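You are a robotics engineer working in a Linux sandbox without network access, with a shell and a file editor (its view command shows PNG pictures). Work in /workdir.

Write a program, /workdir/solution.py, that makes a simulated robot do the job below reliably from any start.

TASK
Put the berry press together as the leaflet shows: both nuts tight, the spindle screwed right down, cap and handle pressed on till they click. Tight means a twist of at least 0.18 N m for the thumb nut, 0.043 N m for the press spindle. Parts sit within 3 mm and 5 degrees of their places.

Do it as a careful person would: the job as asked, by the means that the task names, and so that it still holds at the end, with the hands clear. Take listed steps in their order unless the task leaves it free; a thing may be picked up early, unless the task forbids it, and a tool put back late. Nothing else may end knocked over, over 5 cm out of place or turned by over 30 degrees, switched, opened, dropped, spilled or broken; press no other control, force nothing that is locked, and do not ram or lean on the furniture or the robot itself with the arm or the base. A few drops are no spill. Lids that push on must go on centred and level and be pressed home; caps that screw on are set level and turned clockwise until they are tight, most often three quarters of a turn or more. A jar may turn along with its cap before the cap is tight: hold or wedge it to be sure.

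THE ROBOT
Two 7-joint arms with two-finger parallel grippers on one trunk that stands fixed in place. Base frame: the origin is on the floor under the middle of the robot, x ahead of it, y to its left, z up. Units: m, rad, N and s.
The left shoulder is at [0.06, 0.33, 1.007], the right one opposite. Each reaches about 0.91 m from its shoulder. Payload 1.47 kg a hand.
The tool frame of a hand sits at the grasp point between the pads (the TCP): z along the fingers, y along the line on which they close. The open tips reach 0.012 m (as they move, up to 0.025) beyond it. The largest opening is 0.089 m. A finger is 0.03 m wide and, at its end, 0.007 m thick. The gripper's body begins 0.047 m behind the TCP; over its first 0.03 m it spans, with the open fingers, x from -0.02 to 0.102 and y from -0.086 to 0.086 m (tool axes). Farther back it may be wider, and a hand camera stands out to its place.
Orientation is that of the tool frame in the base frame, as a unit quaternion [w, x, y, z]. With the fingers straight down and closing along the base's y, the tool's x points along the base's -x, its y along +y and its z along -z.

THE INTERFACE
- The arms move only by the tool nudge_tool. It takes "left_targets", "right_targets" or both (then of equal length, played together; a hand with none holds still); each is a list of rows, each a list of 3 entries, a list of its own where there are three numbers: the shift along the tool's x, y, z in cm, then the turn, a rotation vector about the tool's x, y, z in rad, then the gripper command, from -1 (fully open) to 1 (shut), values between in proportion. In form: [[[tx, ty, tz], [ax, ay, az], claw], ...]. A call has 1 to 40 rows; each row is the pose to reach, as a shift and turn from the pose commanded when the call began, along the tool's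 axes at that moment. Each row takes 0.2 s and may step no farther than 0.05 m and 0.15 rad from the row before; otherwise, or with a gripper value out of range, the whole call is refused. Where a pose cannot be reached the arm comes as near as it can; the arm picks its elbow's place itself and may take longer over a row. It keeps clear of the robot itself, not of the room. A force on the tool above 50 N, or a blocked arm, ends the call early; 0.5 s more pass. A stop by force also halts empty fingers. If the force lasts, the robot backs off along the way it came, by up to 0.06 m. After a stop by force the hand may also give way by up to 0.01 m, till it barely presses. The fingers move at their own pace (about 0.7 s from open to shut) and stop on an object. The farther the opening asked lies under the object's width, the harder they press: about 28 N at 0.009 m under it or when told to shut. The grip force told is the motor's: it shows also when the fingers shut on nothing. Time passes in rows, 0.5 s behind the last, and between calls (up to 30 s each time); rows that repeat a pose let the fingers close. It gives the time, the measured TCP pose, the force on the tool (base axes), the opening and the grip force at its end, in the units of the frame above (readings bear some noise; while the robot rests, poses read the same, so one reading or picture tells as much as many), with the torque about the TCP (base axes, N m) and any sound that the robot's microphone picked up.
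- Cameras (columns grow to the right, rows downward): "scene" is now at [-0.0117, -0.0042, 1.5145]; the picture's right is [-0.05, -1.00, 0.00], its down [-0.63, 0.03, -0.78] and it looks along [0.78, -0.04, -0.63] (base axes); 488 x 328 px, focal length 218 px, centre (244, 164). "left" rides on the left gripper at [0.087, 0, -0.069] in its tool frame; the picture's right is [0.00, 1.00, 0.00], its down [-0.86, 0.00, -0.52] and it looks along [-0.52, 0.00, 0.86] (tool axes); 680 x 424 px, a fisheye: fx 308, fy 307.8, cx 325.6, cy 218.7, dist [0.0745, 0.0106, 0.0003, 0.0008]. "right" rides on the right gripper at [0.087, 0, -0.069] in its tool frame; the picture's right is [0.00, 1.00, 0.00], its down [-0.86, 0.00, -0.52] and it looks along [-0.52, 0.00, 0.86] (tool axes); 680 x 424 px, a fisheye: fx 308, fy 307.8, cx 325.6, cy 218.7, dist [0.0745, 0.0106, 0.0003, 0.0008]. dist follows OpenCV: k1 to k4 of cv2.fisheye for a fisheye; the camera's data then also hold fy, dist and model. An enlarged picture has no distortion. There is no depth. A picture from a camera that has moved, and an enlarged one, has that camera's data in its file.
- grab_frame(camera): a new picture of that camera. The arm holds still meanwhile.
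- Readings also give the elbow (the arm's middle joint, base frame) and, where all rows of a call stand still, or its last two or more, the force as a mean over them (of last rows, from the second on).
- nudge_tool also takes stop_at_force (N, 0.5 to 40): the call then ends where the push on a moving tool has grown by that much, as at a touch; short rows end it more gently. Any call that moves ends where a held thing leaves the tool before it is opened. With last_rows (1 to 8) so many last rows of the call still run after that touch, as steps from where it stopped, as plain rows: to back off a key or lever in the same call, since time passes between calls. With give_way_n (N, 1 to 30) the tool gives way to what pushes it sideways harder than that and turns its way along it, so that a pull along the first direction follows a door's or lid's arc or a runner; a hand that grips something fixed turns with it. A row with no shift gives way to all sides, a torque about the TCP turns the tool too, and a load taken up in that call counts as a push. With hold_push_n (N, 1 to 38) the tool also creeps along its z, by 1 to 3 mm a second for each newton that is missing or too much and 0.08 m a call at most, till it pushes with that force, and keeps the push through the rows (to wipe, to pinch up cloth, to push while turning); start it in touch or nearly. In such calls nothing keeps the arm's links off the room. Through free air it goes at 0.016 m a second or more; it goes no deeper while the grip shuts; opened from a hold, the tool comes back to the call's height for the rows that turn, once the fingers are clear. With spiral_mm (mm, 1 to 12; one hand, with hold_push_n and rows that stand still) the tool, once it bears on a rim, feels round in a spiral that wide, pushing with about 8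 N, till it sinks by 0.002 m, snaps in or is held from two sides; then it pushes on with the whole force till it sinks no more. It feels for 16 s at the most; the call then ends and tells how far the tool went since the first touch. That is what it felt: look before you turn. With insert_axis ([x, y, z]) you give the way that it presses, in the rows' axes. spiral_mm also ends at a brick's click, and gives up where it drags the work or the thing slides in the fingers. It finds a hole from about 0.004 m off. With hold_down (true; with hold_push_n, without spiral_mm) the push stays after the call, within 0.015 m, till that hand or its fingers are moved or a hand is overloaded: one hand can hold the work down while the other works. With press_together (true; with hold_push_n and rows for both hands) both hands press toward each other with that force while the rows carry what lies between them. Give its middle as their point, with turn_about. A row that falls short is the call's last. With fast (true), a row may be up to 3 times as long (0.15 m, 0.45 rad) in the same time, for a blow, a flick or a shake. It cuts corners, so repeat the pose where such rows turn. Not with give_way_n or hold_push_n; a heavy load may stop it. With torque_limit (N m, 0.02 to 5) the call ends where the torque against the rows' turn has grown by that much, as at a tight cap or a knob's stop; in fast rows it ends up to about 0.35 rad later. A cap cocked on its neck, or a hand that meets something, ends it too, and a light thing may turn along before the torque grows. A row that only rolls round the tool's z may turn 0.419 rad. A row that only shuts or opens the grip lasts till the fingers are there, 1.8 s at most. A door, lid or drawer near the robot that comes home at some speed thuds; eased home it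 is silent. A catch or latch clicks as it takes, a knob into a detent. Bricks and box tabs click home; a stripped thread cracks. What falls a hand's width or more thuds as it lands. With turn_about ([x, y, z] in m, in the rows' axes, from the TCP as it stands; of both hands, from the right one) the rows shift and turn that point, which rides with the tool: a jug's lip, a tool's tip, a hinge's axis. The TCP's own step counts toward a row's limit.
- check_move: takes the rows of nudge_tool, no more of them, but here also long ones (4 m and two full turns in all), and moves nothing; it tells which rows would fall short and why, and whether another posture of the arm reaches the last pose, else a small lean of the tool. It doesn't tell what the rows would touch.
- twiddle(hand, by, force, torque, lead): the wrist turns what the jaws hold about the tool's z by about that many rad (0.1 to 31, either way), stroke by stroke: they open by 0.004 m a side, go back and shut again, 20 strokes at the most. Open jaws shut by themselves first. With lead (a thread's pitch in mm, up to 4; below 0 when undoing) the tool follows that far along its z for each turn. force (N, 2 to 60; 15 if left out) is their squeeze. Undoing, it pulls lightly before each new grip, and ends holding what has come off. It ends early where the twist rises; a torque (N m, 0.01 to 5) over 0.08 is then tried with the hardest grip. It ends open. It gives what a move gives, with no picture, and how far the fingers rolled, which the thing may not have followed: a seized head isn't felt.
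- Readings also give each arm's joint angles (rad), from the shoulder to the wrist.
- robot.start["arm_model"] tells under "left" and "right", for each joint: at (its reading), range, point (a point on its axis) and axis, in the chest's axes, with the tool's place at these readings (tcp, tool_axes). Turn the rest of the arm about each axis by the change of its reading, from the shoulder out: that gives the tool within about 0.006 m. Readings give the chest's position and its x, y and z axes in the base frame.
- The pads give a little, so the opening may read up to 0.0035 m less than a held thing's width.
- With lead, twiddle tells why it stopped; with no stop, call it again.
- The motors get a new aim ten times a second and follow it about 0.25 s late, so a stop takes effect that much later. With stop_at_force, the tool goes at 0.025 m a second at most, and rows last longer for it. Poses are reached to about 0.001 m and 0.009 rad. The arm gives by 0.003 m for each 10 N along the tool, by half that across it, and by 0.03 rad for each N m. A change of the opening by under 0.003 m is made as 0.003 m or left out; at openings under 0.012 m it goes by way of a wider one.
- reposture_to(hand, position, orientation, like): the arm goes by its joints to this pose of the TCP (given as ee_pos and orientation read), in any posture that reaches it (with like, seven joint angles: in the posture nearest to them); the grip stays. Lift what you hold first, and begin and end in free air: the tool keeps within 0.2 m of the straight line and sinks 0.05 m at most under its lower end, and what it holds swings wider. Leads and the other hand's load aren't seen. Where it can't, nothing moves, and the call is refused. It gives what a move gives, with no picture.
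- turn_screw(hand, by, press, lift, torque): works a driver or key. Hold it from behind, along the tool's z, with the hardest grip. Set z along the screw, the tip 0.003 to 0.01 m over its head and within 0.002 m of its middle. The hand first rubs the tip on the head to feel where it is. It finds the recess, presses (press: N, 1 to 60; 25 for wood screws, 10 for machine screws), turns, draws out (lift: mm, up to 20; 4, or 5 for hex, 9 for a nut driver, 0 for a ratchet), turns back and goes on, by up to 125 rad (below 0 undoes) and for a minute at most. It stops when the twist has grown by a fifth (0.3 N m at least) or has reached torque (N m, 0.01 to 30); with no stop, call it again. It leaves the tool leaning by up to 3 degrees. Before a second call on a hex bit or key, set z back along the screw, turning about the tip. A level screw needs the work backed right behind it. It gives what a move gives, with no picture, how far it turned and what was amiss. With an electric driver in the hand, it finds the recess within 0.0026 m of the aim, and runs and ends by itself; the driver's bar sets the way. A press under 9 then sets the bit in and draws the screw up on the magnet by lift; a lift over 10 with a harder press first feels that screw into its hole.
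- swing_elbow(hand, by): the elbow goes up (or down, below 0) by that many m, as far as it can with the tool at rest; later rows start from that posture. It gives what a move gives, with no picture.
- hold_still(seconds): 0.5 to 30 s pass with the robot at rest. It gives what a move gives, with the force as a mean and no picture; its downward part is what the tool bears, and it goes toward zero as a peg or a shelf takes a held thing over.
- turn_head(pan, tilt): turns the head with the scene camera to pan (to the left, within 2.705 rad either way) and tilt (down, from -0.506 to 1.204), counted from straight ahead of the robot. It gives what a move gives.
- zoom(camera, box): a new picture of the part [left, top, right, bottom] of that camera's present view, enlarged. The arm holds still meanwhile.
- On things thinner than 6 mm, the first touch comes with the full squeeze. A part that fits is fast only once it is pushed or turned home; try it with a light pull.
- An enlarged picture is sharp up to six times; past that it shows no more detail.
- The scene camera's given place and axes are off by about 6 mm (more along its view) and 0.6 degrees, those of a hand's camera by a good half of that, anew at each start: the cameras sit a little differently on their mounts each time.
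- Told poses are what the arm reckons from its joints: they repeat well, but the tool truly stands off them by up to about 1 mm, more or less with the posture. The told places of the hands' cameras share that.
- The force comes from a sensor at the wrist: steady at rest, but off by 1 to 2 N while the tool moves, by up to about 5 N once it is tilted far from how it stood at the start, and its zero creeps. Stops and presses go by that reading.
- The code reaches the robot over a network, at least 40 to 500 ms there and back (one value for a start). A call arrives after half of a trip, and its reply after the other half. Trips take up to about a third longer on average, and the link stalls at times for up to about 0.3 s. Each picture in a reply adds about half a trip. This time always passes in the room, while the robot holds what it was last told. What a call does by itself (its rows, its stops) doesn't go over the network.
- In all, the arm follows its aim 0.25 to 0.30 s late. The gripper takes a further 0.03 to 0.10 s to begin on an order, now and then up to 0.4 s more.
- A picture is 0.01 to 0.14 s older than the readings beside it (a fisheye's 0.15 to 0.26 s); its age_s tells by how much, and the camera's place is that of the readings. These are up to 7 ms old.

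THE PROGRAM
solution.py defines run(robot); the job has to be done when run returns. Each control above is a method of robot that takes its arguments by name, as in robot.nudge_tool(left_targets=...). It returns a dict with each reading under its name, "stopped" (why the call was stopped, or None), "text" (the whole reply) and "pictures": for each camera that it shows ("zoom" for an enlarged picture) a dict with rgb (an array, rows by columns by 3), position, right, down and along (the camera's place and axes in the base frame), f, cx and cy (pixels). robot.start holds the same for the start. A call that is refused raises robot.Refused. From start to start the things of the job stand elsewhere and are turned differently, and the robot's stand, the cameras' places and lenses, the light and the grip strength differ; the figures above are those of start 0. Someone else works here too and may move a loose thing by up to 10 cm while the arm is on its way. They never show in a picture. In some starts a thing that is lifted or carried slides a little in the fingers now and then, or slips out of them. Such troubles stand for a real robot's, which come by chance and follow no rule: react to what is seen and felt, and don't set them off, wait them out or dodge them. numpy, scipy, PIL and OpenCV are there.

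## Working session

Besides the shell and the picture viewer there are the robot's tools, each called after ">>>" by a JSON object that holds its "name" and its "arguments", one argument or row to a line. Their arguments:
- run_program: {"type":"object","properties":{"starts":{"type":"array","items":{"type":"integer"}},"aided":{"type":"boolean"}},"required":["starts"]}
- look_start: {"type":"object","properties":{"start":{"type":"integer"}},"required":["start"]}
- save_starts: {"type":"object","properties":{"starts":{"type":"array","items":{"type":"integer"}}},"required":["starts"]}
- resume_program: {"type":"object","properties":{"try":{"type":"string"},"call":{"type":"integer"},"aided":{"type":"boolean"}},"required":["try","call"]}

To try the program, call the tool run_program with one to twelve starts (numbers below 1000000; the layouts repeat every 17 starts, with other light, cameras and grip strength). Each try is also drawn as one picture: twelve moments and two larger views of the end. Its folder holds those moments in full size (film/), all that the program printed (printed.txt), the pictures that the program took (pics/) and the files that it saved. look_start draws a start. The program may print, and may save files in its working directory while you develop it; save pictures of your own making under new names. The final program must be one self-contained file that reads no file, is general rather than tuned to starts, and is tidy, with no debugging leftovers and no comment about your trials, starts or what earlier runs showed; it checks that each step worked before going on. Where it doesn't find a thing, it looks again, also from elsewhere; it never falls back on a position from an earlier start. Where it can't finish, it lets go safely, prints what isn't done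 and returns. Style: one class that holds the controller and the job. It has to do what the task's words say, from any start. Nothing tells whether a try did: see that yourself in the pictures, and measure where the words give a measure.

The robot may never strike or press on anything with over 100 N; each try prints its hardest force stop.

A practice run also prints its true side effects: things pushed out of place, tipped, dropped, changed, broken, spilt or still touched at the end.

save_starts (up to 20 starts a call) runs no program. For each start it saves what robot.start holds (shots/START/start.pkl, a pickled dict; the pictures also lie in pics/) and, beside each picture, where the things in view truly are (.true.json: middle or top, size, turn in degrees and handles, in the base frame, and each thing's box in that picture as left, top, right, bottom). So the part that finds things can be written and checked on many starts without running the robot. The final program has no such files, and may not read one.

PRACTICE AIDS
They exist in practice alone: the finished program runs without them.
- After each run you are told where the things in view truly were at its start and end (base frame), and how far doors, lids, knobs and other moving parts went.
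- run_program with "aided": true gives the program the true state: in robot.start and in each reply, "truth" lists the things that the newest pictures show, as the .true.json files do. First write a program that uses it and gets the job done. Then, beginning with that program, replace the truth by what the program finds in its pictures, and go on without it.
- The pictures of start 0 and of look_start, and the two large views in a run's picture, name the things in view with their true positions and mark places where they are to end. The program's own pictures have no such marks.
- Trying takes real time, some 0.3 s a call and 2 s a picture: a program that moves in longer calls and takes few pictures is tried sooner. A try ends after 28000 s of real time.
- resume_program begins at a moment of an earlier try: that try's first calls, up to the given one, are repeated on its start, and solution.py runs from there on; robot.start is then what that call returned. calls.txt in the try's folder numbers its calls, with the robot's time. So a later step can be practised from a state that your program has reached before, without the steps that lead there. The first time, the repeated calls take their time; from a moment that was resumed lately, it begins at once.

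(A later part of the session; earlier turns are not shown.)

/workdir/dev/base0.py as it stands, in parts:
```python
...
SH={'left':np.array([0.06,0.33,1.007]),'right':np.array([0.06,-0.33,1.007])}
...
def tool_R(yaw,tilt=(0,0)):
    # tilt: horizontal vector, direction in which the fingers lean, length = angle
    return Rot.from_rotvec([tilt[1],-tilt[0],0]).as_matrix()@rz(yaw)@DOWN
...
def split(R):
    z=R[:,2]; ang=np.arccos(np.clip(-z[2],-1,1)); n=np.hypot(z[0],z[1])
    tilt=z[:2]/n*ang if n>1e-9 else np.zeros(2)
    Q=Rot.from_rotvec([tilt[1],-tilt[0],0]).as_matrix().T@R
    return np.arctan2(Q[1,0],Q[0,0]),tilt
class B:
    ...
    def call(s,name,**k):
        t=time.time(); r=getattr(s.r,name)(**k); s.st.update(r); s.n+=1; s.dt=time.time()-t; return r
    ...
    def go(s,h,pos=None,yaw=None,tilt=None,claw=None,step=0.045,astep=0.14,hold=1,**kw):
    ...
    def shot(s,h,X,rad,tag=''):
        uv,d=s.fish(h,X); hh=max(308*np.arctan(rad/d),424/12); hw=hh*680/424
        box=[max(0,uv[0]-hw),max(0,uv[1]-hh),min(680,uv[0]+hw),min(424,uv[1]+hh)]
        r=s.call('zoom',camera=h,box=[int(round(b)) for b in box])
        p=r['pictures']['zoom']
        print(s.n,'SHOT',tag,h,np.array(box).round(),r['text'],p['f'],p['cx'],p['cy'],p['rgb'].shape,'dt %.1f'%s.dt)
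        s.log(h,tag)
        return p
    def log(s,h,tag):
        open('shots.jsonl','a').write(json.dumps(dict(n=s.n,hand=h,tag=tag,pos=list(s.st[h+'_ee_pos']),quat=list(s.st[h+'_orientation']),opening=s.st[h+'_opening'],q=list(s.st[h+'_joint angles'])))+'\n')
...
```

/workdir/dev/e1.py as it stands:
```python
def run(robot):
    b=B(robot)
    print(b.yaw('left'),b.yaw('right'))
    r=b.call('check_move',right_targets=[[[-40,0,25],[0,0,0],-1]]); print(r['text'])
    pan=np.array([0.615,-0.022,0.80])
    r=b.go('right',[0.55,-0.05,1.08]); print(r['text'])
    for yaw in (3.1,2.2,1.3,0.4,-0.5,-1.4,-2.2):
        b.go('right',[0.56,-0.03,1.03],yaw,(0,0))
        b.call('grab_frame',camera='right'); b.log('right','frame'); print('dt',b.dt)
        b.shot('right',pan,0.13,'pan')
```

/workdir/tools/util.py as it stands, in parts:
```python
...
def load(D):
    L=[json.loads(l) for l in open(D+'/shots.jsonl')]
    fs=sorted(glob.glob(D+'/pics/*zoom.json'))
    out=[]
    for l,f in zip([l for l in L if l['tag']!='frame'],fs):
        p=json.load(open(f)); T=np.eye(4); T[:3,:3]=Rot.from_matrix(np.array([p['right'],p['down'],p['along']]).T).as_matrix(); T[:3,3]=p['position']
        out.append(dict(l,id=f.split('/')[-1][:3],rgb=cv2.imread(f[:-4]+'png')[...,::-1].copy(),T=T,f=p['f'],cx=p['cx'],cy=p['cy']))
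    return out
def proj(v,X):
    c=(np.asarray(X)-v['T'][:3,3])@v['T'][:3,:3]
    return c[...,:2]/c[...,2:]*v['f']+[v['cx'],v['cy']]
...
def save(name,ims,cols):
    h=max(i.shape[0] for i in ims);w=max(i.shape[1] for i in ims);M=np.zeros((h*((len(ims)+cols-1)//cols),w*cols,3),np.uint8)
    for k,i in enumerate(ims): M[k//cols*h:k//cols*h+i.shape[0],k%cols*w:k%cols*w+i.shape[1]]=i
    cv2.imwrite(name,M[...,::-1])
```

View /workdir/v/a.png

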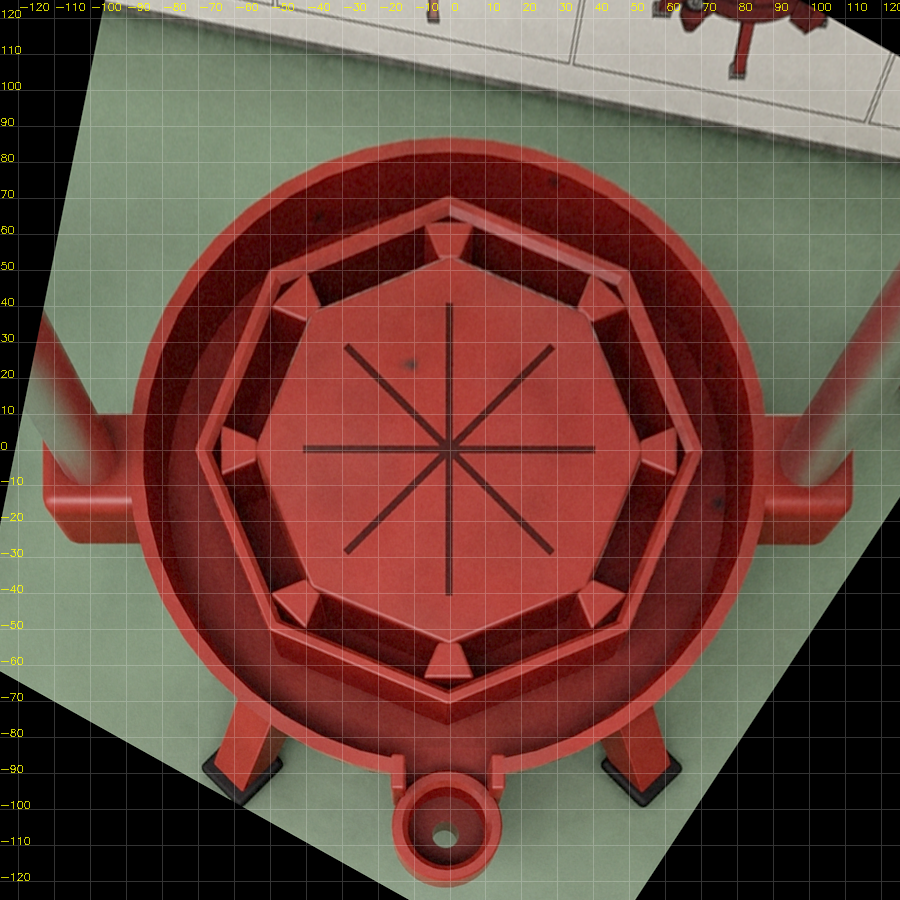

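```bash
cd /workdir; cat > dev/p1_geom.py <<'E'
import itertools

import cv2
import numpy as np
from scipy import ndimage
from scipy.spatial.transform import Rotation

MM = 0.001
UP = np.array([0.0, 0.0, 1.0])
EYE = np.eye(4)


# ---------------------------------------------------------------- poses

def pose(shift=(0, 0, 0), turn=(0, 0, 0)):
    """A 4 x 4 pose from a shift and a rotation vector."""
    T = np.eye(4)
    T[:3, :3] = cv2.Rodrigues(np.array(turn, float))[0]
    T[:3, 3] = shift
    return T


def flat(x=0.0, y=0.0, z=0.0, yaw=0.0):
    return pose((x, y, z), (0, 0, yaw))


def inv(T):
    out = np.eye(4)
    out[:3, :3] = T[:3, :3].T
    out[:3, 3] = -T[:3, :3].T @ T[:3, 3]
    return out


def apply(T, points):
    return np.asarray(points, float) @ T[:3, :3].T + T[:3, 3]


def moved(T, shift=(0, 0, 0), turn=(0, 0, 0)):
    """T shifted, and turned about its own origin, along the outer axes."""
    out = pose(turn=turn) @ T
    out[:3, 3] = T[:3, 3] + shift
    return out


def turn_of(T):
    return Rotation.from_matrix(T[:3, :3]).as_rotvec()


def yaw_of(T):
    return float(np.arctan2(T[1, 0] - T[0, 1], T[0, 0] + T[1, 1]))


def norm(v):
    return float(np.linalg.norm(v))


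def unit(v):
    v = np.asarray(v, float)
    return v / np.maximum(np.linalg.norm(v, axis=-1, keepdims=True), 1e-12)


def heading(angle):
    return np.array([np.cos(angle), np.sin(angle), 0.0])


def wrap(angle, period=2 * np.pi):
    return (angle + period / 2) % period - period / 2


def swing(a, b):
    """The least rotation vector that takes direction a to direction b."""
    axis = np.cross(a, b)
    return unit(axis) * np.arctan2(norm(axis), np.dot(a, b))


# ---------------------------------------------------------------- shapes
# A model is a list of solids (for hiding and clearance) and of edge samples (for fitting).
# Their sizes are given in mm. An edge sample is a point, its tangent, and the direction
# toward the darker side where that is known.

def at(x=0.0, y=0.0, z=0.0, degrees=0.0):
    return flat(x * MM, y * MM, z * MM, np.radians(degrees))


def tube(radius, z0, z1, bore=0.0, place=EYE):
    return dict(T=place @ at(z=(z0 + z1) / 2), radius=radius * MM, bore=bore * MM,
                half=np.array([radius, radius, (z1 - z0) / 2]) * MM)


def slab(half_x, half_y, z0, z1, place=EYE):
    return dict(T=place @ at(z=(z0 + z1) / 2), half=np.array([half_x, half_y, (z1 - z0) / 2]) * MM)


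def samples(points, tangents, dark, place):
    R = place[:3, :3].T
    return np.hstack([apply(place, points * MM), unit(tangents) @ R, dark @ R])


def ring(radius, z, place=EYE, dark=0, count=40, arc=(0, 360)):
    """A circle; dark is 1 where it is darker outside and -1 where it is darker inside."""
    a = np.radians(arc[0] + (arc[1] - arc[0]) * (np.arange(count) + 0.5) / count)
    out = np.c_[np.cos(a), np.sin(a), 0 * a]
    return samples(out * radius + UP * z, np.cross(UP, out), out * dark, place)


def line(a, b, place=EYE, dark=(0, 0, 0), count=8):
    a, b = np.array(a, float), np.array(b, float)
    share = (np.arange(count)[:, None] + 1.0) / (count + 1)
    return samples(a + share * (b - a), np.tile(b - a, (count, 1)), np.tile(dark, (count, 1)), place)


def limb(radius, z0, z1, place=EYE, dark=0, count=6):
    """The two sides of a cylinder, which shift with the viewpoint: axis point, axis, radius, dark."""
    axis = line((0, 0, z0), (0, 0, z1), place, count=count)[:, :6]
    return np.vstack([np.c_[axis, np.full(count, side * radius * MM), np.full(count, dark)] for side in (1, -1)])


def box_edges(half_x, half_y, z0, z1, place=EYE, count=8):
    corners = [(half_x, half_y), (-half_x, half_y), (-half_x, -half_y), (half_x, -half_y)]
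    edges = []
    for a, b in zip(corners, corners[1:] + corners[:1]):
        edges += [line((*a, z0), (*b, z0), place, count=count), line((*a, z1), (*b, z1), place, count=count),
                  line((*a, z0), (*a, z1), place, count=count)]
    return edges


def model(solids, edges, limbs=()):
    return dict(solids=list(solids), edges=np.vstack([np.zeros((0, 9)), *edges]),
                limbs=np.vstack([np.zeros((0, 8)), *limbs]))


def placed(solids, T):
    return [dict(solid, T=T @ solid["T"]) for solid in solids]


def span_in_circle(start, way, radius):
    a = np.maximum((way[:, :2] ** 2).sum(1), 1e-14)
    b = (start[:, :2] * way[:, :2]).sum(1)
    square = b * b - a * ((start[:, :2] ** 2).sum(1) - radius ** 2)
    root = np.sqrt(np.maximum(square, 0))
    return np.where(square > 0, (-b - root) / a, np.inf), np.where(square > 0, (-b + root) / a, -np.inf)


def hidden(points, eye, solids, shrink=0.25 * MM):
    """Which points the solids hide from the eye."""
    out = np.zeros(len(points), bool)
    for solid in solids:
        back = inv(solid["T"])
        start = apply(back, points)
        way = apply(back, eye) - start
        way[np.abs(way) < 1e-9] = 1e-9
        half = solid["half"] - shrink
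        low, high = (-half - start) / way, (half - start) / way
        enter = np.maximum(np.minimum(low, high).max(1), 0)
        leave = np.minimum(np.maximum(low, high).min(1), 1)
        through = enter < leave
        if "radius" in solid and through.any():
            a, b = span_in_circle(start, way, solid["radius"] - shrink)
            enter, leave = np.maximum(enter, a), np.minimum(leave, b)
            through = enter < leave
            if solid["bore"]:
                a, b = span_in_circle(start, way, solid["bore"] + shrink)
                through &= (a > enter) | (b < leave)
        out |= through
    return out


def distance(points, solids):
    """How far each point is from the nearest solid."""
    out = np.full(len(points), np.inf)
    for solid in solids:
        p = apply(inv(solid["T"]), points)
        d = np.abs(p) - solid["half"]
        if "radius" in solid:
            r = np.hypot(p[:, 0], p[:, 1])
            d = np.c_[np.maximum(r - solid["radius"], solid["bore"] - r if solid["bore"] else -1.0), d[:, 2]]
        out = np.minimum(out, np.linalg.norm(np.maximum(d, 0), axis=1) + np.minimum(d.max(1), 0))
    return out


# ---------------------------------------------------------------- fitting models to pictures
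# A view is a picture without distortion: rgb, its blurred copy, f, centre and the camera's pose T.

def project(view, points):
    """Pixels of points that are given in the camera's frame."""
    return points[..., :2] / np.maximum(points[..., 2:], 1e-3) * view["f"] + view["centre"]


def all_edges(shape, eye):
    """The edge samples of a model, with the cylinders' sides as the eye (in the model's frame) sees them."""
    centre, axis, radius, dark = np.split(shape["limbs"], [3, 6, 7], axis=1)
    toward = eye - centre
    toward -= axis * (toward * axis).sum(1, keepdims=True)
    sine = np.clip(np.abs(radius) / np.maximum(np.linalg.norm(toward, axis=1, keepdims=True), 1e-6), 0, 1)
    out = unit(toward) * sine + np.cross(axis, unit(toward)) * np.sign(radius) * np.sqrt(1 - sine ** 2)
    return np.vstack([shape["edges"], np.hstack([centre + out * np.abs(radius), axis, out * dark])])


def outline(shape, seen_as, view, covers=(), border=4):
    """The visible edge samples of a model at the pose seen_as; covers are solids in the camera's frame."""
    eye = inv(seen_as)[:3, 3]
    edges = all_edges(shape, eye)
    points = apply(seen_as, edges[:, :3])
    pixels = project(view, points)
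    along = project(view, points + 1e-4 * edges[:, 3:6] @ seen_as[:3, :3].T) - pixels
    normals = unit(along)[:, ::-1] * [1, -1]
    darker = ((project(view, points + 1e-4 * edges[:, 6:] @ seen_as[:3, :3].T) - pixels) * normals).sum(1)
    keep = (points[:, 2] > 0.02) & (pixels > border).all(1) & (pixels < np.array(view["rgb"].shape[1::-1]) - border).all(1)
    keep[keep] = ~hidden(edges[keep, :3], eye, shape["solids"]) & ~hidden(points[keep], np.zeros(3), covers, -0.6 * MM)
    normals[darker < 0] *= -1
    return dict(index=np.flatnonzero(keep), points=edges[keep, :3], pixels=pixels[keep], normals=normals[keep],
                signed=np.abs(darker[keep]) > 1e-6, scale=view["f"] / points[keep, 2])


def edge_strength(slope, signed):
    """0 to 1 from the colour's slope toward the normal; a signed edge has to get darker that way."""
    size = np.linalg.norm(slope, axis=-1) * np.where(signed, slope.sum(-1) < 0, 1)
    return size ** 2 / (size ** 2 + 30.0), size


def find_edges(view, seen, window):
    """For each sample, the offset along its normal to the best edge within window pixels, and its strength."""
    steps = np.arange(-np.ceil(window) - 2, np.ceil(window) + 2.1, 0.5, dtype=np.float32)
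    where = (seen["pixels"][:, None] + steps[None, :, None] * seen["normals"][:, None]).astype(np.float32)
    colours = cv2.remap(view["soft"], where[..., 0], where[..., 1], cv2.INTER_LINEAR, borderMode=cv2.BORDER_REPLICATE)
    strength, size = edge_strength((colours[:, 4:] - colours[:, :-4]) / 2, seen["signed"][:, None])
    steps = steps[3:-3]
    left, middle, right = size[:, :-2], size[:, 1:-1], size[:, 2:]
    score = np.sqrt(middle) * strength[:, 1:-1] * (middle >= left) * (middle > right) * np.exp(-(steps / window) ** 2)
    rows, best = np.arange(len(score)), score.argmax(1)
    left, middle, right = left[rows, best], middle[rows, best], right[rows, best]
    fine = 0.25 * (right - left) / np.maximum(2 * middle - left - right, 1e-6)
    return steps[best] + np.clip(fine, -0.25, 0.25), strength[rows, best + 1] * (score[rows, best] > 0)


def align(shape, views, seen_as, spread, reach=1.5 * MM, covers=None):
    """Fits the numbers x of seen_as(x, view), each about 0 +- its spread, so that the model lies on the edges.

    Gives x and the share of the visible outline that then lies on an edge."""
    spread = np.asarray(spread, float)
    x, support = np.zeros(len(spread)), 0.0
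    for share in (1, 1, 0.6, 0.4, 0.25, 0.15, 0.1, 0.1):
        normal, pull, hits, count = np.diag(spread ** -2), -x * spread ** -2, 0.0, 0
        for view in views:
            T = seen_as(x, view)
            seen = outline(shape, T, view, covers(view) if covers else ())
            if len(seen["index"]) < 4:
                continue
            scale = np.median(seen["scale"])
            tight = max(1.5, 0.3 * MM * scale)
            window = max(tight, min(reach * share * scale, 30))
            offset, strength = find_edges(view, seen, window)
            slopes = np.array([((project(view, apply(seen_as(x + step, view), seen["points"])) - seen["pixels"])
                                * seen["normals"]).sum(1) for step in np.eye(len(x)) * 1e-5]).T / 1e-5
            weight = strength / (1 + (offset / (0.5 * window)) ** 2) / window ** 2
            normal += slopes.T @ (slopes * weight[:, None])
            pull += slopes.T @ (offset * weight)
            hits += (strength * (np.abs(offset) < tight)).sum()
            count += len(offset)
        x = x + np.linalg.solve(normal, pull)
        support = hits / max(count, 20)
    return x, support
E
cat > tools/dims.py <<'E'
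import sys; sys.path.insert(0,'tools'); sys.path.insert(0,'dev')
from util import *
from p1_geom import *
def mk(v):
    v['soft']=cv2.GaussianBlur(v['rgb'].astype(np.float32),(0,0),0.8); v['centre']=np.array([v['cx'],v['cy']])-0.5; return v
def draw(v,shape,Tco,half=None,gain=1.5,scale=1.0):
    im=(255*(v['rgb']/255.)**(1/gain)).astype(np.uint8); s=outline(shape,Tco,v); off,st=find_edges(v,s,2.0)
    px=s['pixels']; lo=np.maximum(px.min(0)-20,0).astype(int); hi=np.minimum(px.max(0)+20,680).astype(int)
    im=im[lo[1]:hi[1],lo[0]:hi[0]]; k=scale*500/max(im.shape[:2]); im=cv2.resize(im,None,fx=k,fy=k,interpolation=cv2.INTER_CUBIC)
    for p,o,t in zip((px-lo+0.5)*k-0.5,off,st): cv2.circle(im,(int(p[0]*8),int(p[1]*8)),9,(0,255,255) if abs(o)<1.2 and t>0.4 else (255,0,255),-1,cv2.LINE_AA,3)
    return im
def fitdims(build,dims,free,views,seen_as,spread,reach=0.0015,x0=None,verbose=True,dspread=3.0):
    """joint fit of pose numbers and the dims named in free"""
    n=len(spread); x=np.r_[np.zeros(n) if x0 is None else x0,np.zeros(len(free))]; sp=np.r_[spread,np.full(len(free),dspread)]
    def shp(x): return build({**dims,**{k:dims[k]+x[n+i] for i,k in enumerate(free)}})
    for share in (1,1,1,.7,.7,.5,.4,.3,.2,.1,.1,.1):
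        N=np.diag(sp**-2.); g=-x*sp**-2.; steps=np.diag(np.r_[np.full(n,1e-5),np.full(len(free),1e-2)]); S=[shp(x+s) if i>=n else None for i,s in enumerate(steps)]; s0=shp(x); rep=[]
        for v in views:
            T=seen_as(x[:n],v); seen=outline(s0,T,v)
            if len(seen['index'])<4: continue
            sc=np.median(seen['scale']); w=max(1.5,reach*share*sc); off,st=find_edges(v,seen,w); J=[]
            for i,s in enumerate(steps):
                if i<n: P=apply(seen_as((x+s)[:n],v),seen['points'])
                else: P=apply(T,all_edges(S[i],inv(T)[:3,3])[seen['index'],:3])
                J.append(((project(v,P)-seen['pixels'])*seen['normals']).sum(1)/s[i])
            J=np.array(J).T; W=st/(1+(off/(.5*w))**2)/w**2; N+=J.T@(J*W[:,None]); g+=J.T@(off*W)
            rep.append((v['id'],round(float((st*(abs(off)<1.5)).mean()),2),round(float(np.sqrt((W*off**2).sum()/W.sum())),2)))
        x=x+np.linalg.solve(N,g)
    sd=np.sqrt(np.diag(np.linalg.inv(N)))
    d={**dims,**{k:round(float(dims[k]+x[n+i]),2) for i,k in enumerate(free)}}
    if verbose: print(rep); print({k:(d[k],round(float(sd[n+i]),2)) for i,k in enumerate(free)})
    return x[:n],d
E
cat > /tmp/a.py <<'E'
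import sys; sys.path.insert(0,'tools')
from dims import *
import pickle
V=[mk(v) for v in load('runs/005_start2')]
P=[v for v in V if v['tag']=='pan']
def star(d):
    E=[]
    for k in range(8):
        A=at(degrees=45*k)
        for s in(1,-1): E.append(line((5,s*d['w'],d['z']),(39,s*d['w'],d['z']),A,dark=(0,-s,0)))
        E.append(line((d['L'],-.3,d['z']),(d['L'],.3,d['z']),A,dark=(-1,0,0),count=1))
    return model([],E)
d=dict(w=1.0,z=72.,L=40.)
T0=flat(0.6527,0.0391,0.74,np.radians(-86))
# per-view independent fits, to get the star's centre in each
pairs={'left':[],'right':[]}
for v in P:
    best=None
    for dx in np.arange(-8,9,2):
      for dy in np.arange(-8,9,2):
        s=outline(star(d),inv(v['T'])@moved(T0,(dx*MM,dy*MM,0)),v); o,st=find_edges(v,s,np.median(s['scale'])*1.2*MM); 
        if best is None or st.mean()>best[0]: best=(st.mean(),dx,dy)
    T1=moved(T0,(best[1]*MM,best[2]*MM,0))
    x,sup=align(star(d),[v],lambda x,v:inv(v['T'])@moved(T1,(x[0],x[1],0),(0,0,x[2])),[.01,.01,.05],reach=0.002)
    v['c']=moved(T1,(x[0],x[1],0),(0,0,x[2]))
    print(v['id'],v['hand'],v['c'][:2,3],round(np.degrees(yaw_of(v['c'])),2),round(sup,2))
pickle.dump({v['id']:v['c'] for v in P},open('/tmp/c.pkl','wb'))
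E
python3 /tmp/a.py
```

```text
055 right [0.6526 0.0389] -86.05 0.97
056 right [0.6525 0.0388] -86.07 0.91
059 right [0.6532 0.0386] -86.13 0.95
060 right [0.6532 0.0387] -86.08 0.91
062 right [0.6537 0.0394] -86.06 0.96
063 right [0.6536 0.0394] -86.08 0.92
067 right [0.6526 0.0401] -86.03 0.95
068 right [0.6527 0.0398] -86.05 0.91
070 right [0.6534 0.0401] -86.05 0.95
071 right [0.6534 0.0399] -86.06 0.91
115 left [0.648  0.0413] -86.5 0.97
116 left [0.6476 0.0413] -86.54 0.98
119 left [0.6478 0.0367] -86.57 0.96
120 left [0.6476 0.0369] -86.59 0.97
122 left [0.6517 0.0423] -86.51 0.96
123 left [0.6517 0.0422] -86.53 0.97
126 left [0.6537 0.0385] -86.52 0.95
127 left [0.6536 0.0384] -86.56 0.97
```

```bash
cd /workdir; cat > dev/e3.py <<'E'
def run(robot):
    b=B(robot)
    X=np.array([0.596,-0.028,0.812])   # start 16
    b.go('left',[0.35,0.45,1.1],2.8,(0,0))
    for h in ('right','left'):
        b.go(h,[0.45,SH[h][1]*0.5,1.08],0,(0,0))
        for z,yaws in ((1.0,(0,1.3,2.5,-1.2,-2.3)),(1.1,(-2.3,-0.7,0.9,2.4))):
            for yaw in yaws:
                if h=='left': yaw=-yaw
                b.go(h,[0.55,-0.028+(0.03 if h=='left' else 0),z],yaw,(0,0)); b.shot(h,X,0.1,'pan')
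        for yaw,tl in ((0,(0.4,0)),(0,(-0.3,0)),(0,(0,0.4)),(0,(0,-0.4)),(1.5,(0.4,0)),(-1.5,(0.4,0))):
            R=tool_R(yaw,tl); b.go(h,X-R[:,2]*0.22-R[:,0]*0.02,yaw,tl); b.shot(h,X,0.1,'pan')
        b.go(h,[0.40,SH[h][1]*0.7,1.05],0,(0,0))
        if h=='right':
            b.go(h,[0.40,-0.15,0.9],1.57,(0,0))
            for c in (-1,-0.5,0,0.5,1):
                b.go(h,claw=c,hold=4); p,R=b.pose(h); b.shot(h,p+R[:,2]*0.0,0.04,'finger')
            b.go(h,claw=-1,hold=4)
            b.go(h,[0.35,-0.45,1.05],0,(0,0))
    b.go('left',[0.35,0.45,1.1],0,(0,0))
    b.call('turn_head',pan=0.0,tilt=0.3)
    for yaw,c in ((0,-1),(1.57,-1),(1.57,1),(0,1),(2.9,0)):
        b.go('right',[0.45,-0.05,1.22],yaw,(0,0),claw=c,hold=4)
        p=b.call('grab_frame',camera='scene')['pictures']['scene']; d=np.array([0.45,-0.05,1.35])-p['position']
        u=p['cx']+p['f']*d@p['right']/(d@p['along']); v=p['cy']+p['f']*d@p['down']/(d@p['along'])
        b.call('zoom',camera='scene',box=[int(u-130),int(v-87),int(u+130),int(v+87)]); b.log('right','body')
    b.go('right',[0.38,-0.1,1.0],0,(0,0))
    for c in (1,0.5,0,-0.5,-1):
        b.go('right',[0.38,-0.1,0.78],0,(0,0),claw=c,hold=4)
        r=b.go('right',[0.38,-0.1,0.745],0,(0,0),step=0.001,stop_at_force=3,hold=0)
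        print('TOUCH',c,b.st['right_opening'],b.st['right_ee_pos'],b.st['right_ft_force'],r['text'][:200].replace('\n',' | '))
        b.go('right',[0.38,-0.1,0.78],0,(0,0))
E
cat dev/base0.py dev/e3.py > solution.py
```

```text
(no output)
```

>>> {"name": "run_program", "arguments": {
  "starts": [16]
}}

```text
start 16: the program ran to its end; ended at 250 s after 112 calls; force stops 0; side effects: none; picture: runs/006_start16/film.png
truly, at the start (base frame, m): press pan middle [0.591, -0.028, 0.851], turned -84.0 degrees; spout sieve middle [0.751, -0.154, 0.76], turned -46.0 degrees; oak stave middle [0.628, 0.314, 0.793], turned -96.0 degrees; oak stave middle [0.622, 0.262, 0.793], turned -96.0 degrees; oak stave middle [0.617, 0.21, 0.793], turned -96.0 degrees; oak stave middle [0.611, 0.159, 0.793], turned -96.0 degrees; oak stave middle [0.688, 0.307, 0.793], turned -96.0 degrees; oak stave middle [0.682, 0.256, 0.793], turned -96.0 degrees; oak stave middle [0.677, 0.204, 0.793], turned -96.0 degrees; oak stave middle [0.671, 0.152, 0.793], turned -96.0 degrees; basket hoop middle [0.476, 0.228, 0.754], turned -148.0 degrees; press ram middle [0.456, 0.421, 0.791], turned 153.0 degrees; press yoke middle [0.693, -0.291, 0.753], turned -87.0 degrees; thrust cap middle [0.419, -0.232, 0.746], turned -144.0 degrees; thumb nut middle [0.589, -0.352, 0.748], turned 4.0 degrees; thumb nut middle [0.454, -0.392, 0.748], turned -31.0 degrees
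truly, at the end (base frame, m): press pan middle [0.591, -0.028, 0.851], turned -84.0 degrees; oak stave middle [0.628, 0.314, 0.793], turned -96.0 degrees; oak stave middle [0.622, 0.262, 0.793], turned -96.0 degrees; oak stave middle [0.617, 0.21, 0.793], turned -96.0 degrees; oak stave middle [0.611, 0.159, 0.793], turned -96.0 degrees; oak stave middle [0.688, 0.307, 0.793], turned -96.0 degrees; oak stave middle [0.682, 0.256, 0.793], turned -96.0 degrees; oak stave middle [0.677, 0.204, 0.793], turned -96.0 degrees; oak stave middle [0.671, 0.152, 0.793], turned -96.0 degrees; basket hoop middle [0.476, 0.228, 0.754], turned -148.0 degrees; press ram middle [0.456, 0.421, 0.791], turned 153.0 degrees; press yoke middle [0.693, -0.291, 0.753], turned -87.0 degrees; thrust cap middle [0.419, -0.232, 0.746], turned -144.0 degrees; thumb nut middle [0.589, -0.352, 0.748], turned 4.0 degrees; thumb nut middle [0.454, -0.392, 0.748], turned -31.0 degrees; press spindle middle [0.644, -0.22, 0.751], turned 43.0 degrees
229.9 dt 2.8 []
TOUCH 0 0.0449 [0.3805, -0.1001, 0.7637] [0.1, -0.2, 0.3] t: 229.9 | left_ee_pos: [0.3495, 0.4498, 1.0997] | left_orientation: [0.0, 1.0, -0.002, 0.0] | left_ft_force: [0.3, 0.1, 0.0] | left_torque: [0.0, 0.04, 0.0] | left_opening: 0.0887 | left_grip_force: 0.1 | left_joi
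106 right go [ 0.38 -0.1   0.78] 0 [0. 0.] err [-0.4  0.1  0.2] [-0.006  0.     0.008] q [ 0.401  0.124  0.218  2.524 -0.07   0.501  0.672] F [0.1, -0.2, -0.2] op 0.0449 t 231.2 dt 1.0 []
107 right go [ 0.38 -0.1   0.78] 0 [0. 0.] err [-0.4  0.   0.1] [ 0.002  0.    -0.002] q [ 0.398  0.122  0.218  2.529 -0.054  0.494  0.665] F [0.1, -0.2, -0.2] op 0.0668 t 233.1 dt 1.2 []
stopped stopped in row 22 (right hand): the force on the tool changed by as much as was asked; the commanded pose now lies on the row's line, as far along as the tool got
108 right go [ 0.38  -0.1    0.745] 0 [0. 0.] err [ 0.2  0.4 14.6] [ 0.     0.    -0.002] q [ 0.407  0.188  0.206  2.527 -0.091  0.431  0.693] F [-0.3, -0.3, 1.2] op 0.0668 t 238.5 dt 3.4 []
TOUCH -0.5 0.0668 [0.3802, -0.0996, 0.7596] [-0.3, -0.3, 1.2] t: 238.5 | left_ee_pos: [0.3494, 0.4498, 1.0997] | left_orientation: [0.0, 1.0, -0.002, 0.0] | left_ft_force: [0.2, 0.1, 0.1] | left_torque: [-0.01, 0.02, -0.01] | left_opening: 0.0887 | left_grip_force: 0.0 | left
109 right go [ 0.38 -0.1   0.78] 0 [0. 0.] err [-0.4 -0.4  0. ] [ 0.002  0.    -0.002] q [ 0.396  0.122  0.22   2.531 -0.054  0.492  0.665] F [0.3, 0.0, -0.6] op 0.0668 t 239.8 dt 0.9 []
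110 right go [ 0.38 -0.1   0.78] 0 [0. 0.] err [ 0.5 -0.3 -0.1] [ 0.002  0.    -0.002] q [ 0.396  0.124  0.218  2.527 -0.056  0.494  0.665] F [0.0, -0.2, -0.4] op 0.0887 t 241.7 dt 1.1 []
stopped stopped in row 29 (right hand): the force on the tool changed by as much as was asked; the commanded pose now lies on the row's line, as far along as the tool got
111 right go [ 0.38  -0.1    0.745] 0 [0. 0.] err [0.6 0.7 7.2] [-0.002  0.     0.002] q [ 0.41   0.213  0.199  2.524 -0.108  0.412  0.703] F [0.1, -0.4, 0.8] op 0.0887 t 248.4 dt 4.0 []
TOUCH -1 0.0887 [0.3806, -0.0993, 0.7522] [0.1, -0.4, 0.8] t: 248.4 | left_ee_pos: [0.3494, 0.4498, 1.0997] | left_orientation: [0.0, 1.0, -0.002, 0.0] | left_ft_force: [0.2, 0.2, 0.1] | left_torque: [-0.04, 0.02, 0.0] | left_opening: 0.0887 | left_grip_force: 0.0 | left_j
112 right go [ 0.38 -0.1   0.78] 0 [0. 0.] err [-1.1 -0.9  0.4] [-0.004 -0.002  0.002] q [ 0.398  0.12   0.22   2.529 -0.061  0.496  0.668] F [-0.1, -0.1, -0.4] op 0.0887 t 249.8 dt 1.0 []
```

```bash
cd /workdir; D=$(ls -d runs/* | tail -1); echo $D; grep -E "stopped|Error|Refused|TOUCH" $D/printed.txt | cut -c1-260; python3 - <<'E'
import sys; sys.path.insert(0,'tools')
from util import *
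V=load(sorted(glob.glob('runs/*'))[-1])
print([(v['id'],v['tag'],v['opening']) for v in V if v['tag']!='pan'])
save('v/a.png',[v['rgb'] for v in V if v['tag']=='body'],3)
save('v/b.png',[cv2.resize((255*(v['rgb']/255.)**.6).astype(np.uint8),(480,480)) for v in V if v['tag']=='finger'],3)
E
```

```text
runs/006_start16
stopped stopped in row 18 (right hand): the force on the tool changed by as much as was asked; the commanded pose now lies on the row's line, as far along as the tool got
TOUCH 1 0.0 [0.38, -0.1006, 0.7645] [0.2, -0.3, 0.3] t: 214.3 | left_ee_pos: [0.3494, 0.4498, 1.0997] | left_orientation: [0.0, 1.0, -0.002, 0.0] | left_ft_force: [0.1, 0.1, 0.0] | left_torque: [-0.01, 0.01, 0.0] | left_opening: 0.0887 | left_grip_force: 0.1 |
stopped stopped in row 18 (right hand): the force on the tool changed by as much as was asked; the commanded pose now lies on the row's line, as far along as the tool got
TOUCH 0.5 0.0219 [0.3799, -0.0995, 0.7652] [0.6, -0.2, 0.0] t: 221.9 | left_ee_pos: [0.3495, 0.4498, 1.0997] | left_orientation: [0.0, 1.0, -0.002, 0.0] | left_ft_force: [0.1, 0.1, -0.1] | left_torque: [-0.01, 0.0, 0.0] | left_opening: 0.0887 | left_grip_force
stopped stopped in row 19 (right hand): the force on the tool changed by as much as was asked; the commanded pose now lies on the row's line, as far along as the tool got
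TOUCH 0 0.0449 [0.3805, -0.1001, 0.7637] [0.1, -0.2, 0.3] t: 229.9 | left_ee_pos: [0.3495, 0.4498, 1.0997] | left_orientation: [0.0, 1.0, -0.002, 0.0] | left_ft_force: [0.3, 0.1, 0.0] | left_torque: [0.0, 0.04, 0.0] | left_opening: 0.0887 | left_grip_force: 0.
stopped stopped in row 22 (right hand): the force on the tool changed by as much as was asked; the commanded pose now lies on the row's line, as far along as the tool got
TOUCH -0.5 0.0668 [0.3802, -0.0996, 0.7596] [-0.3, -0.3, 1.2] t: 238.5 | left_ee_pos: [0.3494, 0.4498, 1.0997] | left_orientation: [0.0, 1.0, -0.002, 0.0] | left_ft_force: [0.2, 0.1, 0.1] | left_torque: [-0.01, 0.02, -0.01] | left_opening: 0.0887 | left_grip_f
stopped stopped in row 29 (right hand): the force on the tool changed by as much as was asked; the commanded pose now lies on the row's line, as far along as the tool got
TOUCH -1 0.0887 [0.3806, -0.0993, 0.7522] [0.1, -0.4, 0.8] t: 248.4 | left_ee_pos: [0.3494, 0.4498, 1.0997] | left_orientation: [0.0, 1.0, -0.002, 0.0] | left_ft_force: [0.2, 0.2, 0.1] | left_torque: [-0.04, 0.02, 0.0] | left_opening: 0.0887 | left_grip_force:
[('048', 'finger', 0.0887), ('050', 'finger', 0.0668), ('053', 'finger', 0.0449), ('055', 'finger', 0.0219), ('058', 'finger', 0.0), ('106', 'body', 0.0887), ('109', 'body', 0.0887), ('112', 'body', 0.0), ('115', 'body', 0.0), ('118', 'body', 0.0444)]
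```

View /workdir/v/a.png

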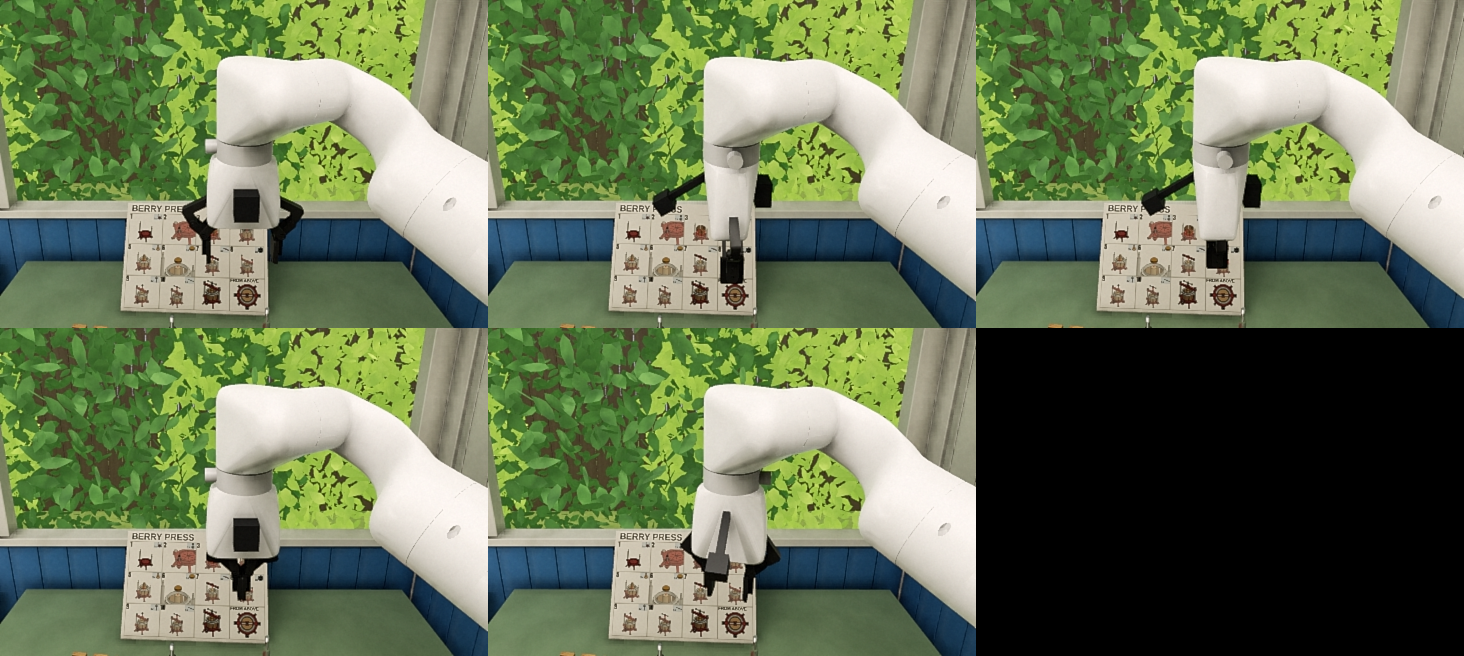

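View /workdir/v/b.png

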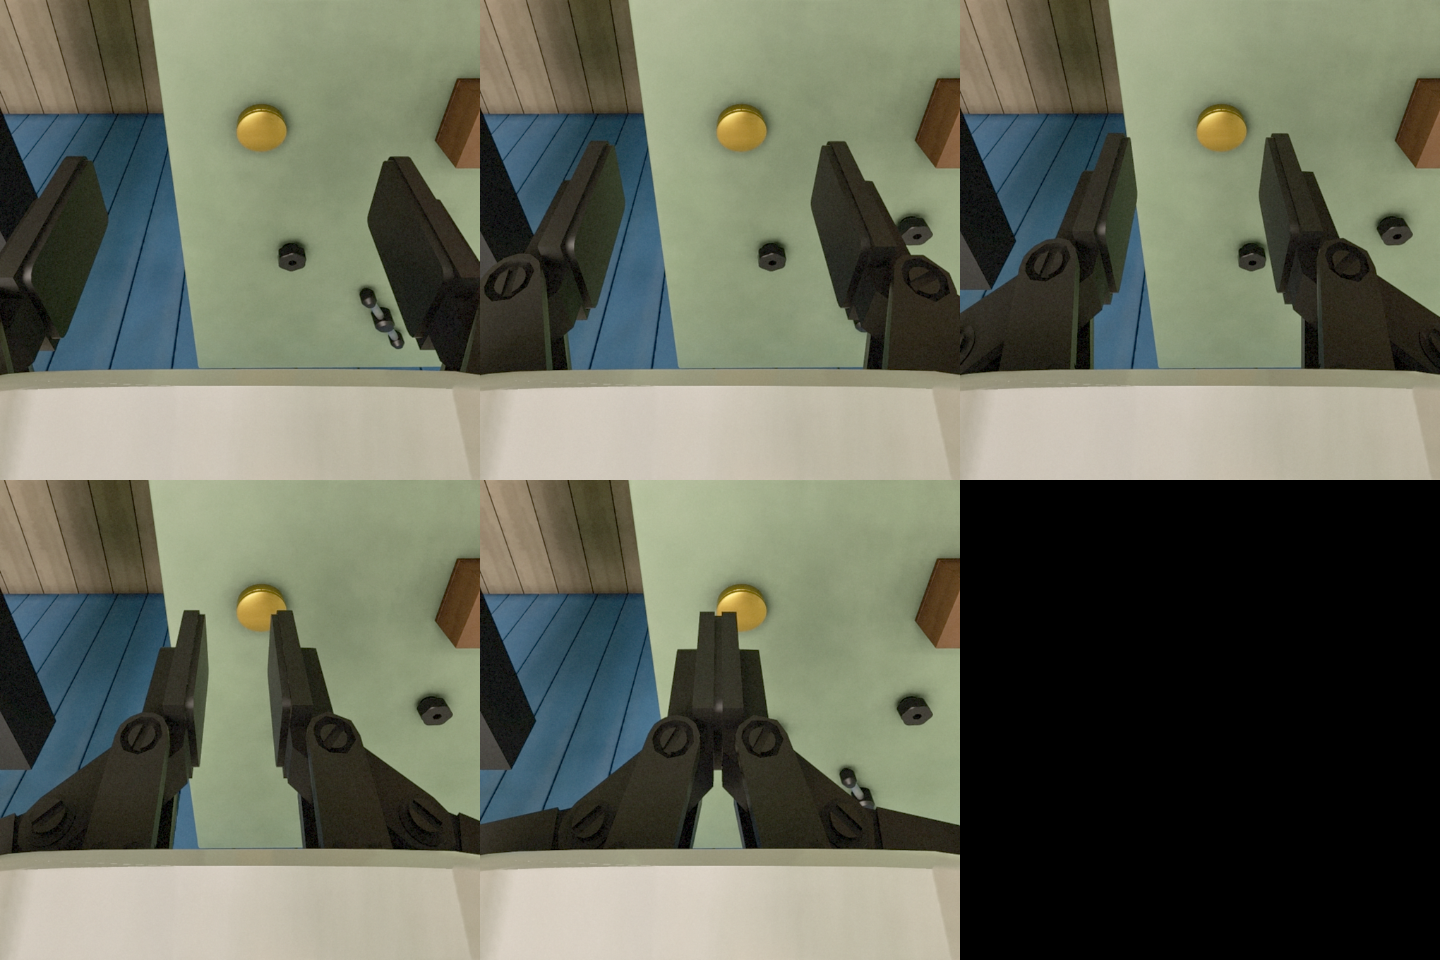

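```bash
cd /workdir; cat > /tmp/a.py <<'E'
import sys; sys.path.insert(0,'tools')
from dims import *
import pickle
V=[mk(v) for v in load('runs/006_start16')]
P=[v for v in V if v['tag']=='pan']
def star(d):
    E=[]
    for k in range(8):
        A=at(degrees=45*k)
        for s in(1,-1): E.append(line((5,s*d['w'],d['z']),(39,s*d['w'],d['z']),A,dark=(0,-s,0)))
        E.append(line((d['L'],-.3,d['z']),(d['L'],.3,d['z']),A,dark=(-1,0,0),count=1))
    return model([],E)
d=dict(w=1.0,z=72.,L=40.)
T0=flat(0.605,-0.027,0.74,np.radians(-84))
a=np.array([-0.5172,0,0.8559]); a/=np.linalg.norm(a); M0=np.eye(4); M0[:3,:3]=np.array([[0,1,0],[-a[2],0,a[0]],a]).T; M0[:3,3]=[0.0866,0,-0.0692]
for v in P:
    best=None
    for dx in np.arange(-12,13,1.5):
      for dy in np.arange(-12,13,1.5):
        s=outline(star(d),inv(v['T'])@moved(T0,(dx*MM,dy*MM,0)),v); o,st=find_edges(v,s,np.median(s['scale'])*1.0*MM); 
        if best is None or st.mean()>best[0]: best=(st.mean(),dx,dy)
    T1=moved(T0,(best[1]*MM,best[2]*MM,0))
    x,sup=align(star(d),[v],lambda x,v:inv(v['T'])@moved(T1,(x[0],x[1],0),(0,0,x[2])),[.01,.01,.05],reach=0.002)
    v['c']=moved(T1,(x[0],x[1],0),(0,0,x[2])); v['uv']=proj(v,apply(v['c'],[0,0,.072])); v['tool']=v['T']@inv(M0)
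    print(v['id'],v['hand'],v['c'][:2,3],round(np.degrees(yaw_of(v['c'])),2),round(sup,2),(v['tool'][:3,3]-v['pos'])*1000,np.array(v['q']).round(1))
from scipy.optimize import least_squares
for h in('right','left'):
  Q=[v for v in P if v['hand']==h]
  for mode in('cam','tcp'):
    def res(x):
        r=[]
        for v in Q:
            tool=v['tool'].copy()
            if mode=='tcp': tool[:3,3]=v['pos']
            C=tool@moved(M0,x[4:7],x[7:10]); 
            pts=np.array([[0,0,0],[.04,0,0],[-.04,0,0],[0,.04,0],[0,-.04,0]])
            obs=apply(inv(v['T'])@v['c'],pts+[0,0,.072]); pr=apply(inv(C)@flat(*x[:4]),pts)
            e=(obs[:,:2]/obs[:,2:]-pr[:,:2]/pr[:,2:])*pr[:,2:]*1000
            r+=[e[0],(e[1:]-e[0]).ravel()*.5]
        return np.concatenate(r)
    s=least_squares(res,np.r_[.605,-.027,.812,np.radians(-84),np.zeros(6)],x_scale=1e-3)
    print(h,mode,s.x[:3],np.degrees(s.x[3]),s.x[4:7]*1000,np.degrees(s.x[7:]),'rms',np.sqrt((s.fun.reshape(-1,10)[:,:2]**2).mean()))
    print(s.fun.reshape(-1,10)[:,:2].T.round(2))
    pickle.dump(s.x,open(f'/tmp/m_{h}_{mode}.pkl','wb'))
E
python3 /tmp/a.py
```

```text
007 right [ 0.6046 -0.0245] -84.04 0.98 [-0.2153  0.5915 -0.0807] [ 0.9  0.4 -0.4  1.5  0.1  1.3  0.5]
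010 right [ 0.6027 -0.0244] -84.07 0.97 [-0.5563  0.8753  0.0532] [ 0.7  0.3 -0.2  1.5  0.1  1.3 -0.8]
012 right [ 0.6019 -0.0258] -84.09 0.97 [-0.9624  0.9211  0.1235] [ 0.6  0.3 -0.1  1.5  0.   1.3 -2. ]
015 right [ 0.6047 -0.0255] -83.97 0.97 [-0.9521  1.1559  0.0458] [ 1.   0.4 -0.5  1.5  0.2  1.3  1.6]
017 right [ 0.6039 -0.0269] -83.99 0.97 [-0.7346  0.9341  0.2619] [ 1.1  0.4 -0.7  1.5  0.3  1.3  2.7]
020 right [ 0.6039 -0.0269] -84.03 0.97 [-0.6517  0.9878 -0.3026] [ 1.   0.5 -0.7  1.1  0.3  1.6  2.7]
022 right [ 0.6053 -0.0251] -84.07 0.98 [-0.7208  0.5507  0.0644] [ 0.9  0.4 -0.5  1.1  0.2  1.6  1.1]
025 right [ 0.6031 -0.0239] -84.07 0.97 [-0.7655  1.0729  0.1289] [ 0.7  0.4 -0.2  1.2  0.1  1.6 -0.4]
027 right [ 0.6019 -0.0255] -84.06 0.97 [-0.8852  1.2464 -0.0429] [ 0.6  0.4 -0.1  1.1  0.   1.6 -1.9]
030 right [ 0.6047 -0.024 ] -83.99 0.97 [-0.504   1.0686  0.2706] [ 0.8 -0.  -0.1  2.1 -0.4  0.8  0.9]
032 right [ 0.6047 -0.0245] -84.09 0.99 [-0.0648  0.7037  0.886 ] [ 0.5  0.9 -0.2  0.5  0.2  1.9  0.5]
035 right [ 0.604 -0.024] -84.02 0.99 [-0.8896  1.19   -0.8393] [ 0.4  0.2 -0.2  1.7  0.5  1.2  0.1]
037 right [ 0.6046 -0.0242] -84.03 0.98 [-0.5708  0.7747 -0.427 ] [ 0.7  1.  -0.2  0.4 -0.1  1.9  0.6]
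040 right [ 0.6027 -0.0241] -84.05 0.98 [-0.4419  1.1574  0.0931] [ 0.8 -0.1 -0.1  2.1 -0.3  0.8 -0.7]
043 right [ 0.6051 -0.0258] -84.0 0.97 [-0.5728  0.9807 -0.2046] [ 0.7  0.  -0.   2.  -0.3  0.9  2.4]
065 left [ 0.6011 -0.025 ] -83.9 0.92 [-0.3042 -0.4668 -0.167 ] [ 0.2  0.4  0.5  1.4 -0.2  1.3  0.7]
068 left [ 0.6033 -0.0241] -83.92 0.94 [-0.2408 -0.529   0.0372] [ 0.   0.5  0.8  1.4 -0.4  1.4 -0.5]
070 left [ 0.6046 -0.0258] -83.9 0.93 [-0.5631 -0.2487 -0.5993] [-0.1  0.6  1.   1.4 -0.5  1.4 -1.6]
073 left [ 0.6009 -0.0267] -83.93 0.93 [-0.6481 -0.258  -0.0467] [ 0.3  0.4  0.4  1.4 -0.1  1.3  1.9]
075 left [ 0.6029 -0.0277] -83.94 0.94 [-0.3927 -0.5363 -0.0056] [ 0.4  0.4  0.2  1.4 -0.1  1.3  2.9]
077 left [ 0.6032 -0.0282] -83.9 0.97 [-0.3163 -0.038  -0.5835] [ 0.5  0.5  0.2  1.1 -0.1  1.6  2.9]
080 left [ 0.6005 -0.0262] -83.9 0.97 [-0.4473 -0.3138 -0.6183] [ 0.3  0.5  0.4  1.  -0.2  1.6  1.4]
082 left [ 0.6028 -0.0236] -83.94 0.96 [-0.1752 -0.2008 -0.0612] [ 0.2  0.5  0.7  1.  -0.3  1.7 -0.1]
085 left [ 0.6052 -0.0257] -83.92 0.98 [-0.6244 -0.4179 -0.2151] [ 0.   0.6  0.9  1.  -0.5  1.7 -1.6]
087 left [ 0.6013 -0.0255] -83.9 0.91 [-0.3987 -0.4751 -0.1875] [ 0.1  0.1  0.7  1.9 -0.5  0.9  1. ]
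090 left [ 0.6014 -0.0257] -83.88 0.98 [-0.3023 -0.5547  0.4657] [ 0.4  0.9  0.6  0.6 -0.4  1.8  0.7]
092 left [ 0.6017 -0.0256] -83.91 0.96 [-0.3048 -0.6778 -0.3292] [ 0.5  1.   0.5  0.4 -0.4  1.9  0.7]
094 left [ 0.6017 -0.0253] -83.92 0.93 [-0.2709 -0.2804 -0.0245] [-0.4  0.4  0.9  1.7  0.1  1.1  0.4]
097 left [ 0.6021 -0.0285] -83.95 0.94 [-0.2271 -0.327  -0.0094] [ 0.2  0.2  0.6  1.8 -0.5  1.   2.6]
099 left [ 0.6046 -0.0242] -83.91 0.97 [-0.5774 -0.4058 -0.0974] [-0.1  0.1  0.9  1.9 -0.5  0.9 -0.5]
right cam [ 0.6036 -0.0252  0.8123] -83.8348979064068 [-0.3575  0.286  -0.3084] [-0.1059 -0.0982 -0.2183] rms 0.15388428334920884
[[ 0.18 -0.08 -0.2   0.09 -0.1   0.04 -0.05 -0.03  0.08 -0.14  0.3   0.08 -0.05  0.03 -0.15]
 [-0.2   0.12 -0.14  0.32 -0.01  0.14 -0.13  0.1  -0.14 -0.04 -0.21  0.37 -0.13 -0.12  0.07]]
right tcp [ 0.6043 -0.0263  0.8122] -83.9624251902669 [-0.4302  0.7855 -0.2296] [-0.0667 -0.0631 -0.0853] rms 0.10417856931782177
[[-0.03 -0.08  0.07 -0.   -0.01  0.02 -0.31  0.19  0.02  0.04  0.14 -0.01  0.02 -0.01 -0.05]
 [ 0.21 -0.01 -0.08 -0.09 -0.18  0.04 -0.08 -0.02  0.08  0.03 -0.04  0.19 -0.03 -0.08  0.06]]
left cam [ 0.603  -0.0264  0.8126] -84.18027654439575 [ 1.3306  0.4967 -2.0718] [-0.1848  0.1326  0.245 ] rms 0.25894703896851734
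[[-0.11 -0.03  0.18 -0.56 -0.14  0.08 -0.13 -0.16  0.05  0.28  0.38  0.34 -0.14  0.27 -0.29]
 [ 0.3   0.2  -0.02 -0.11 -0.24 -0.17  0.12  0.16  0.02  0.14 -0.23 -0.53 -0.35  0.54  0.18]]
left tcp [ 0.6034 -0.026   0.8128] -84.16381681590441 [ 1.0882  0.5565 -2.0957] [-0.1782  0.1897  0.2303] rms 0.24354569184342814
[[-0.17  0.19 -0.01 -0.28  0.   -0.15  0.04  0.17 -0.01  0.23  0.25  0.09 -0.06  0.07 -0.36]
 [ 0.39  0.34  0.15 -0.19 -0.52  0.    0.07  0.03  0.08  0.1  -0.37 -0.42 -0.3   0.53  0.1 ]]
```

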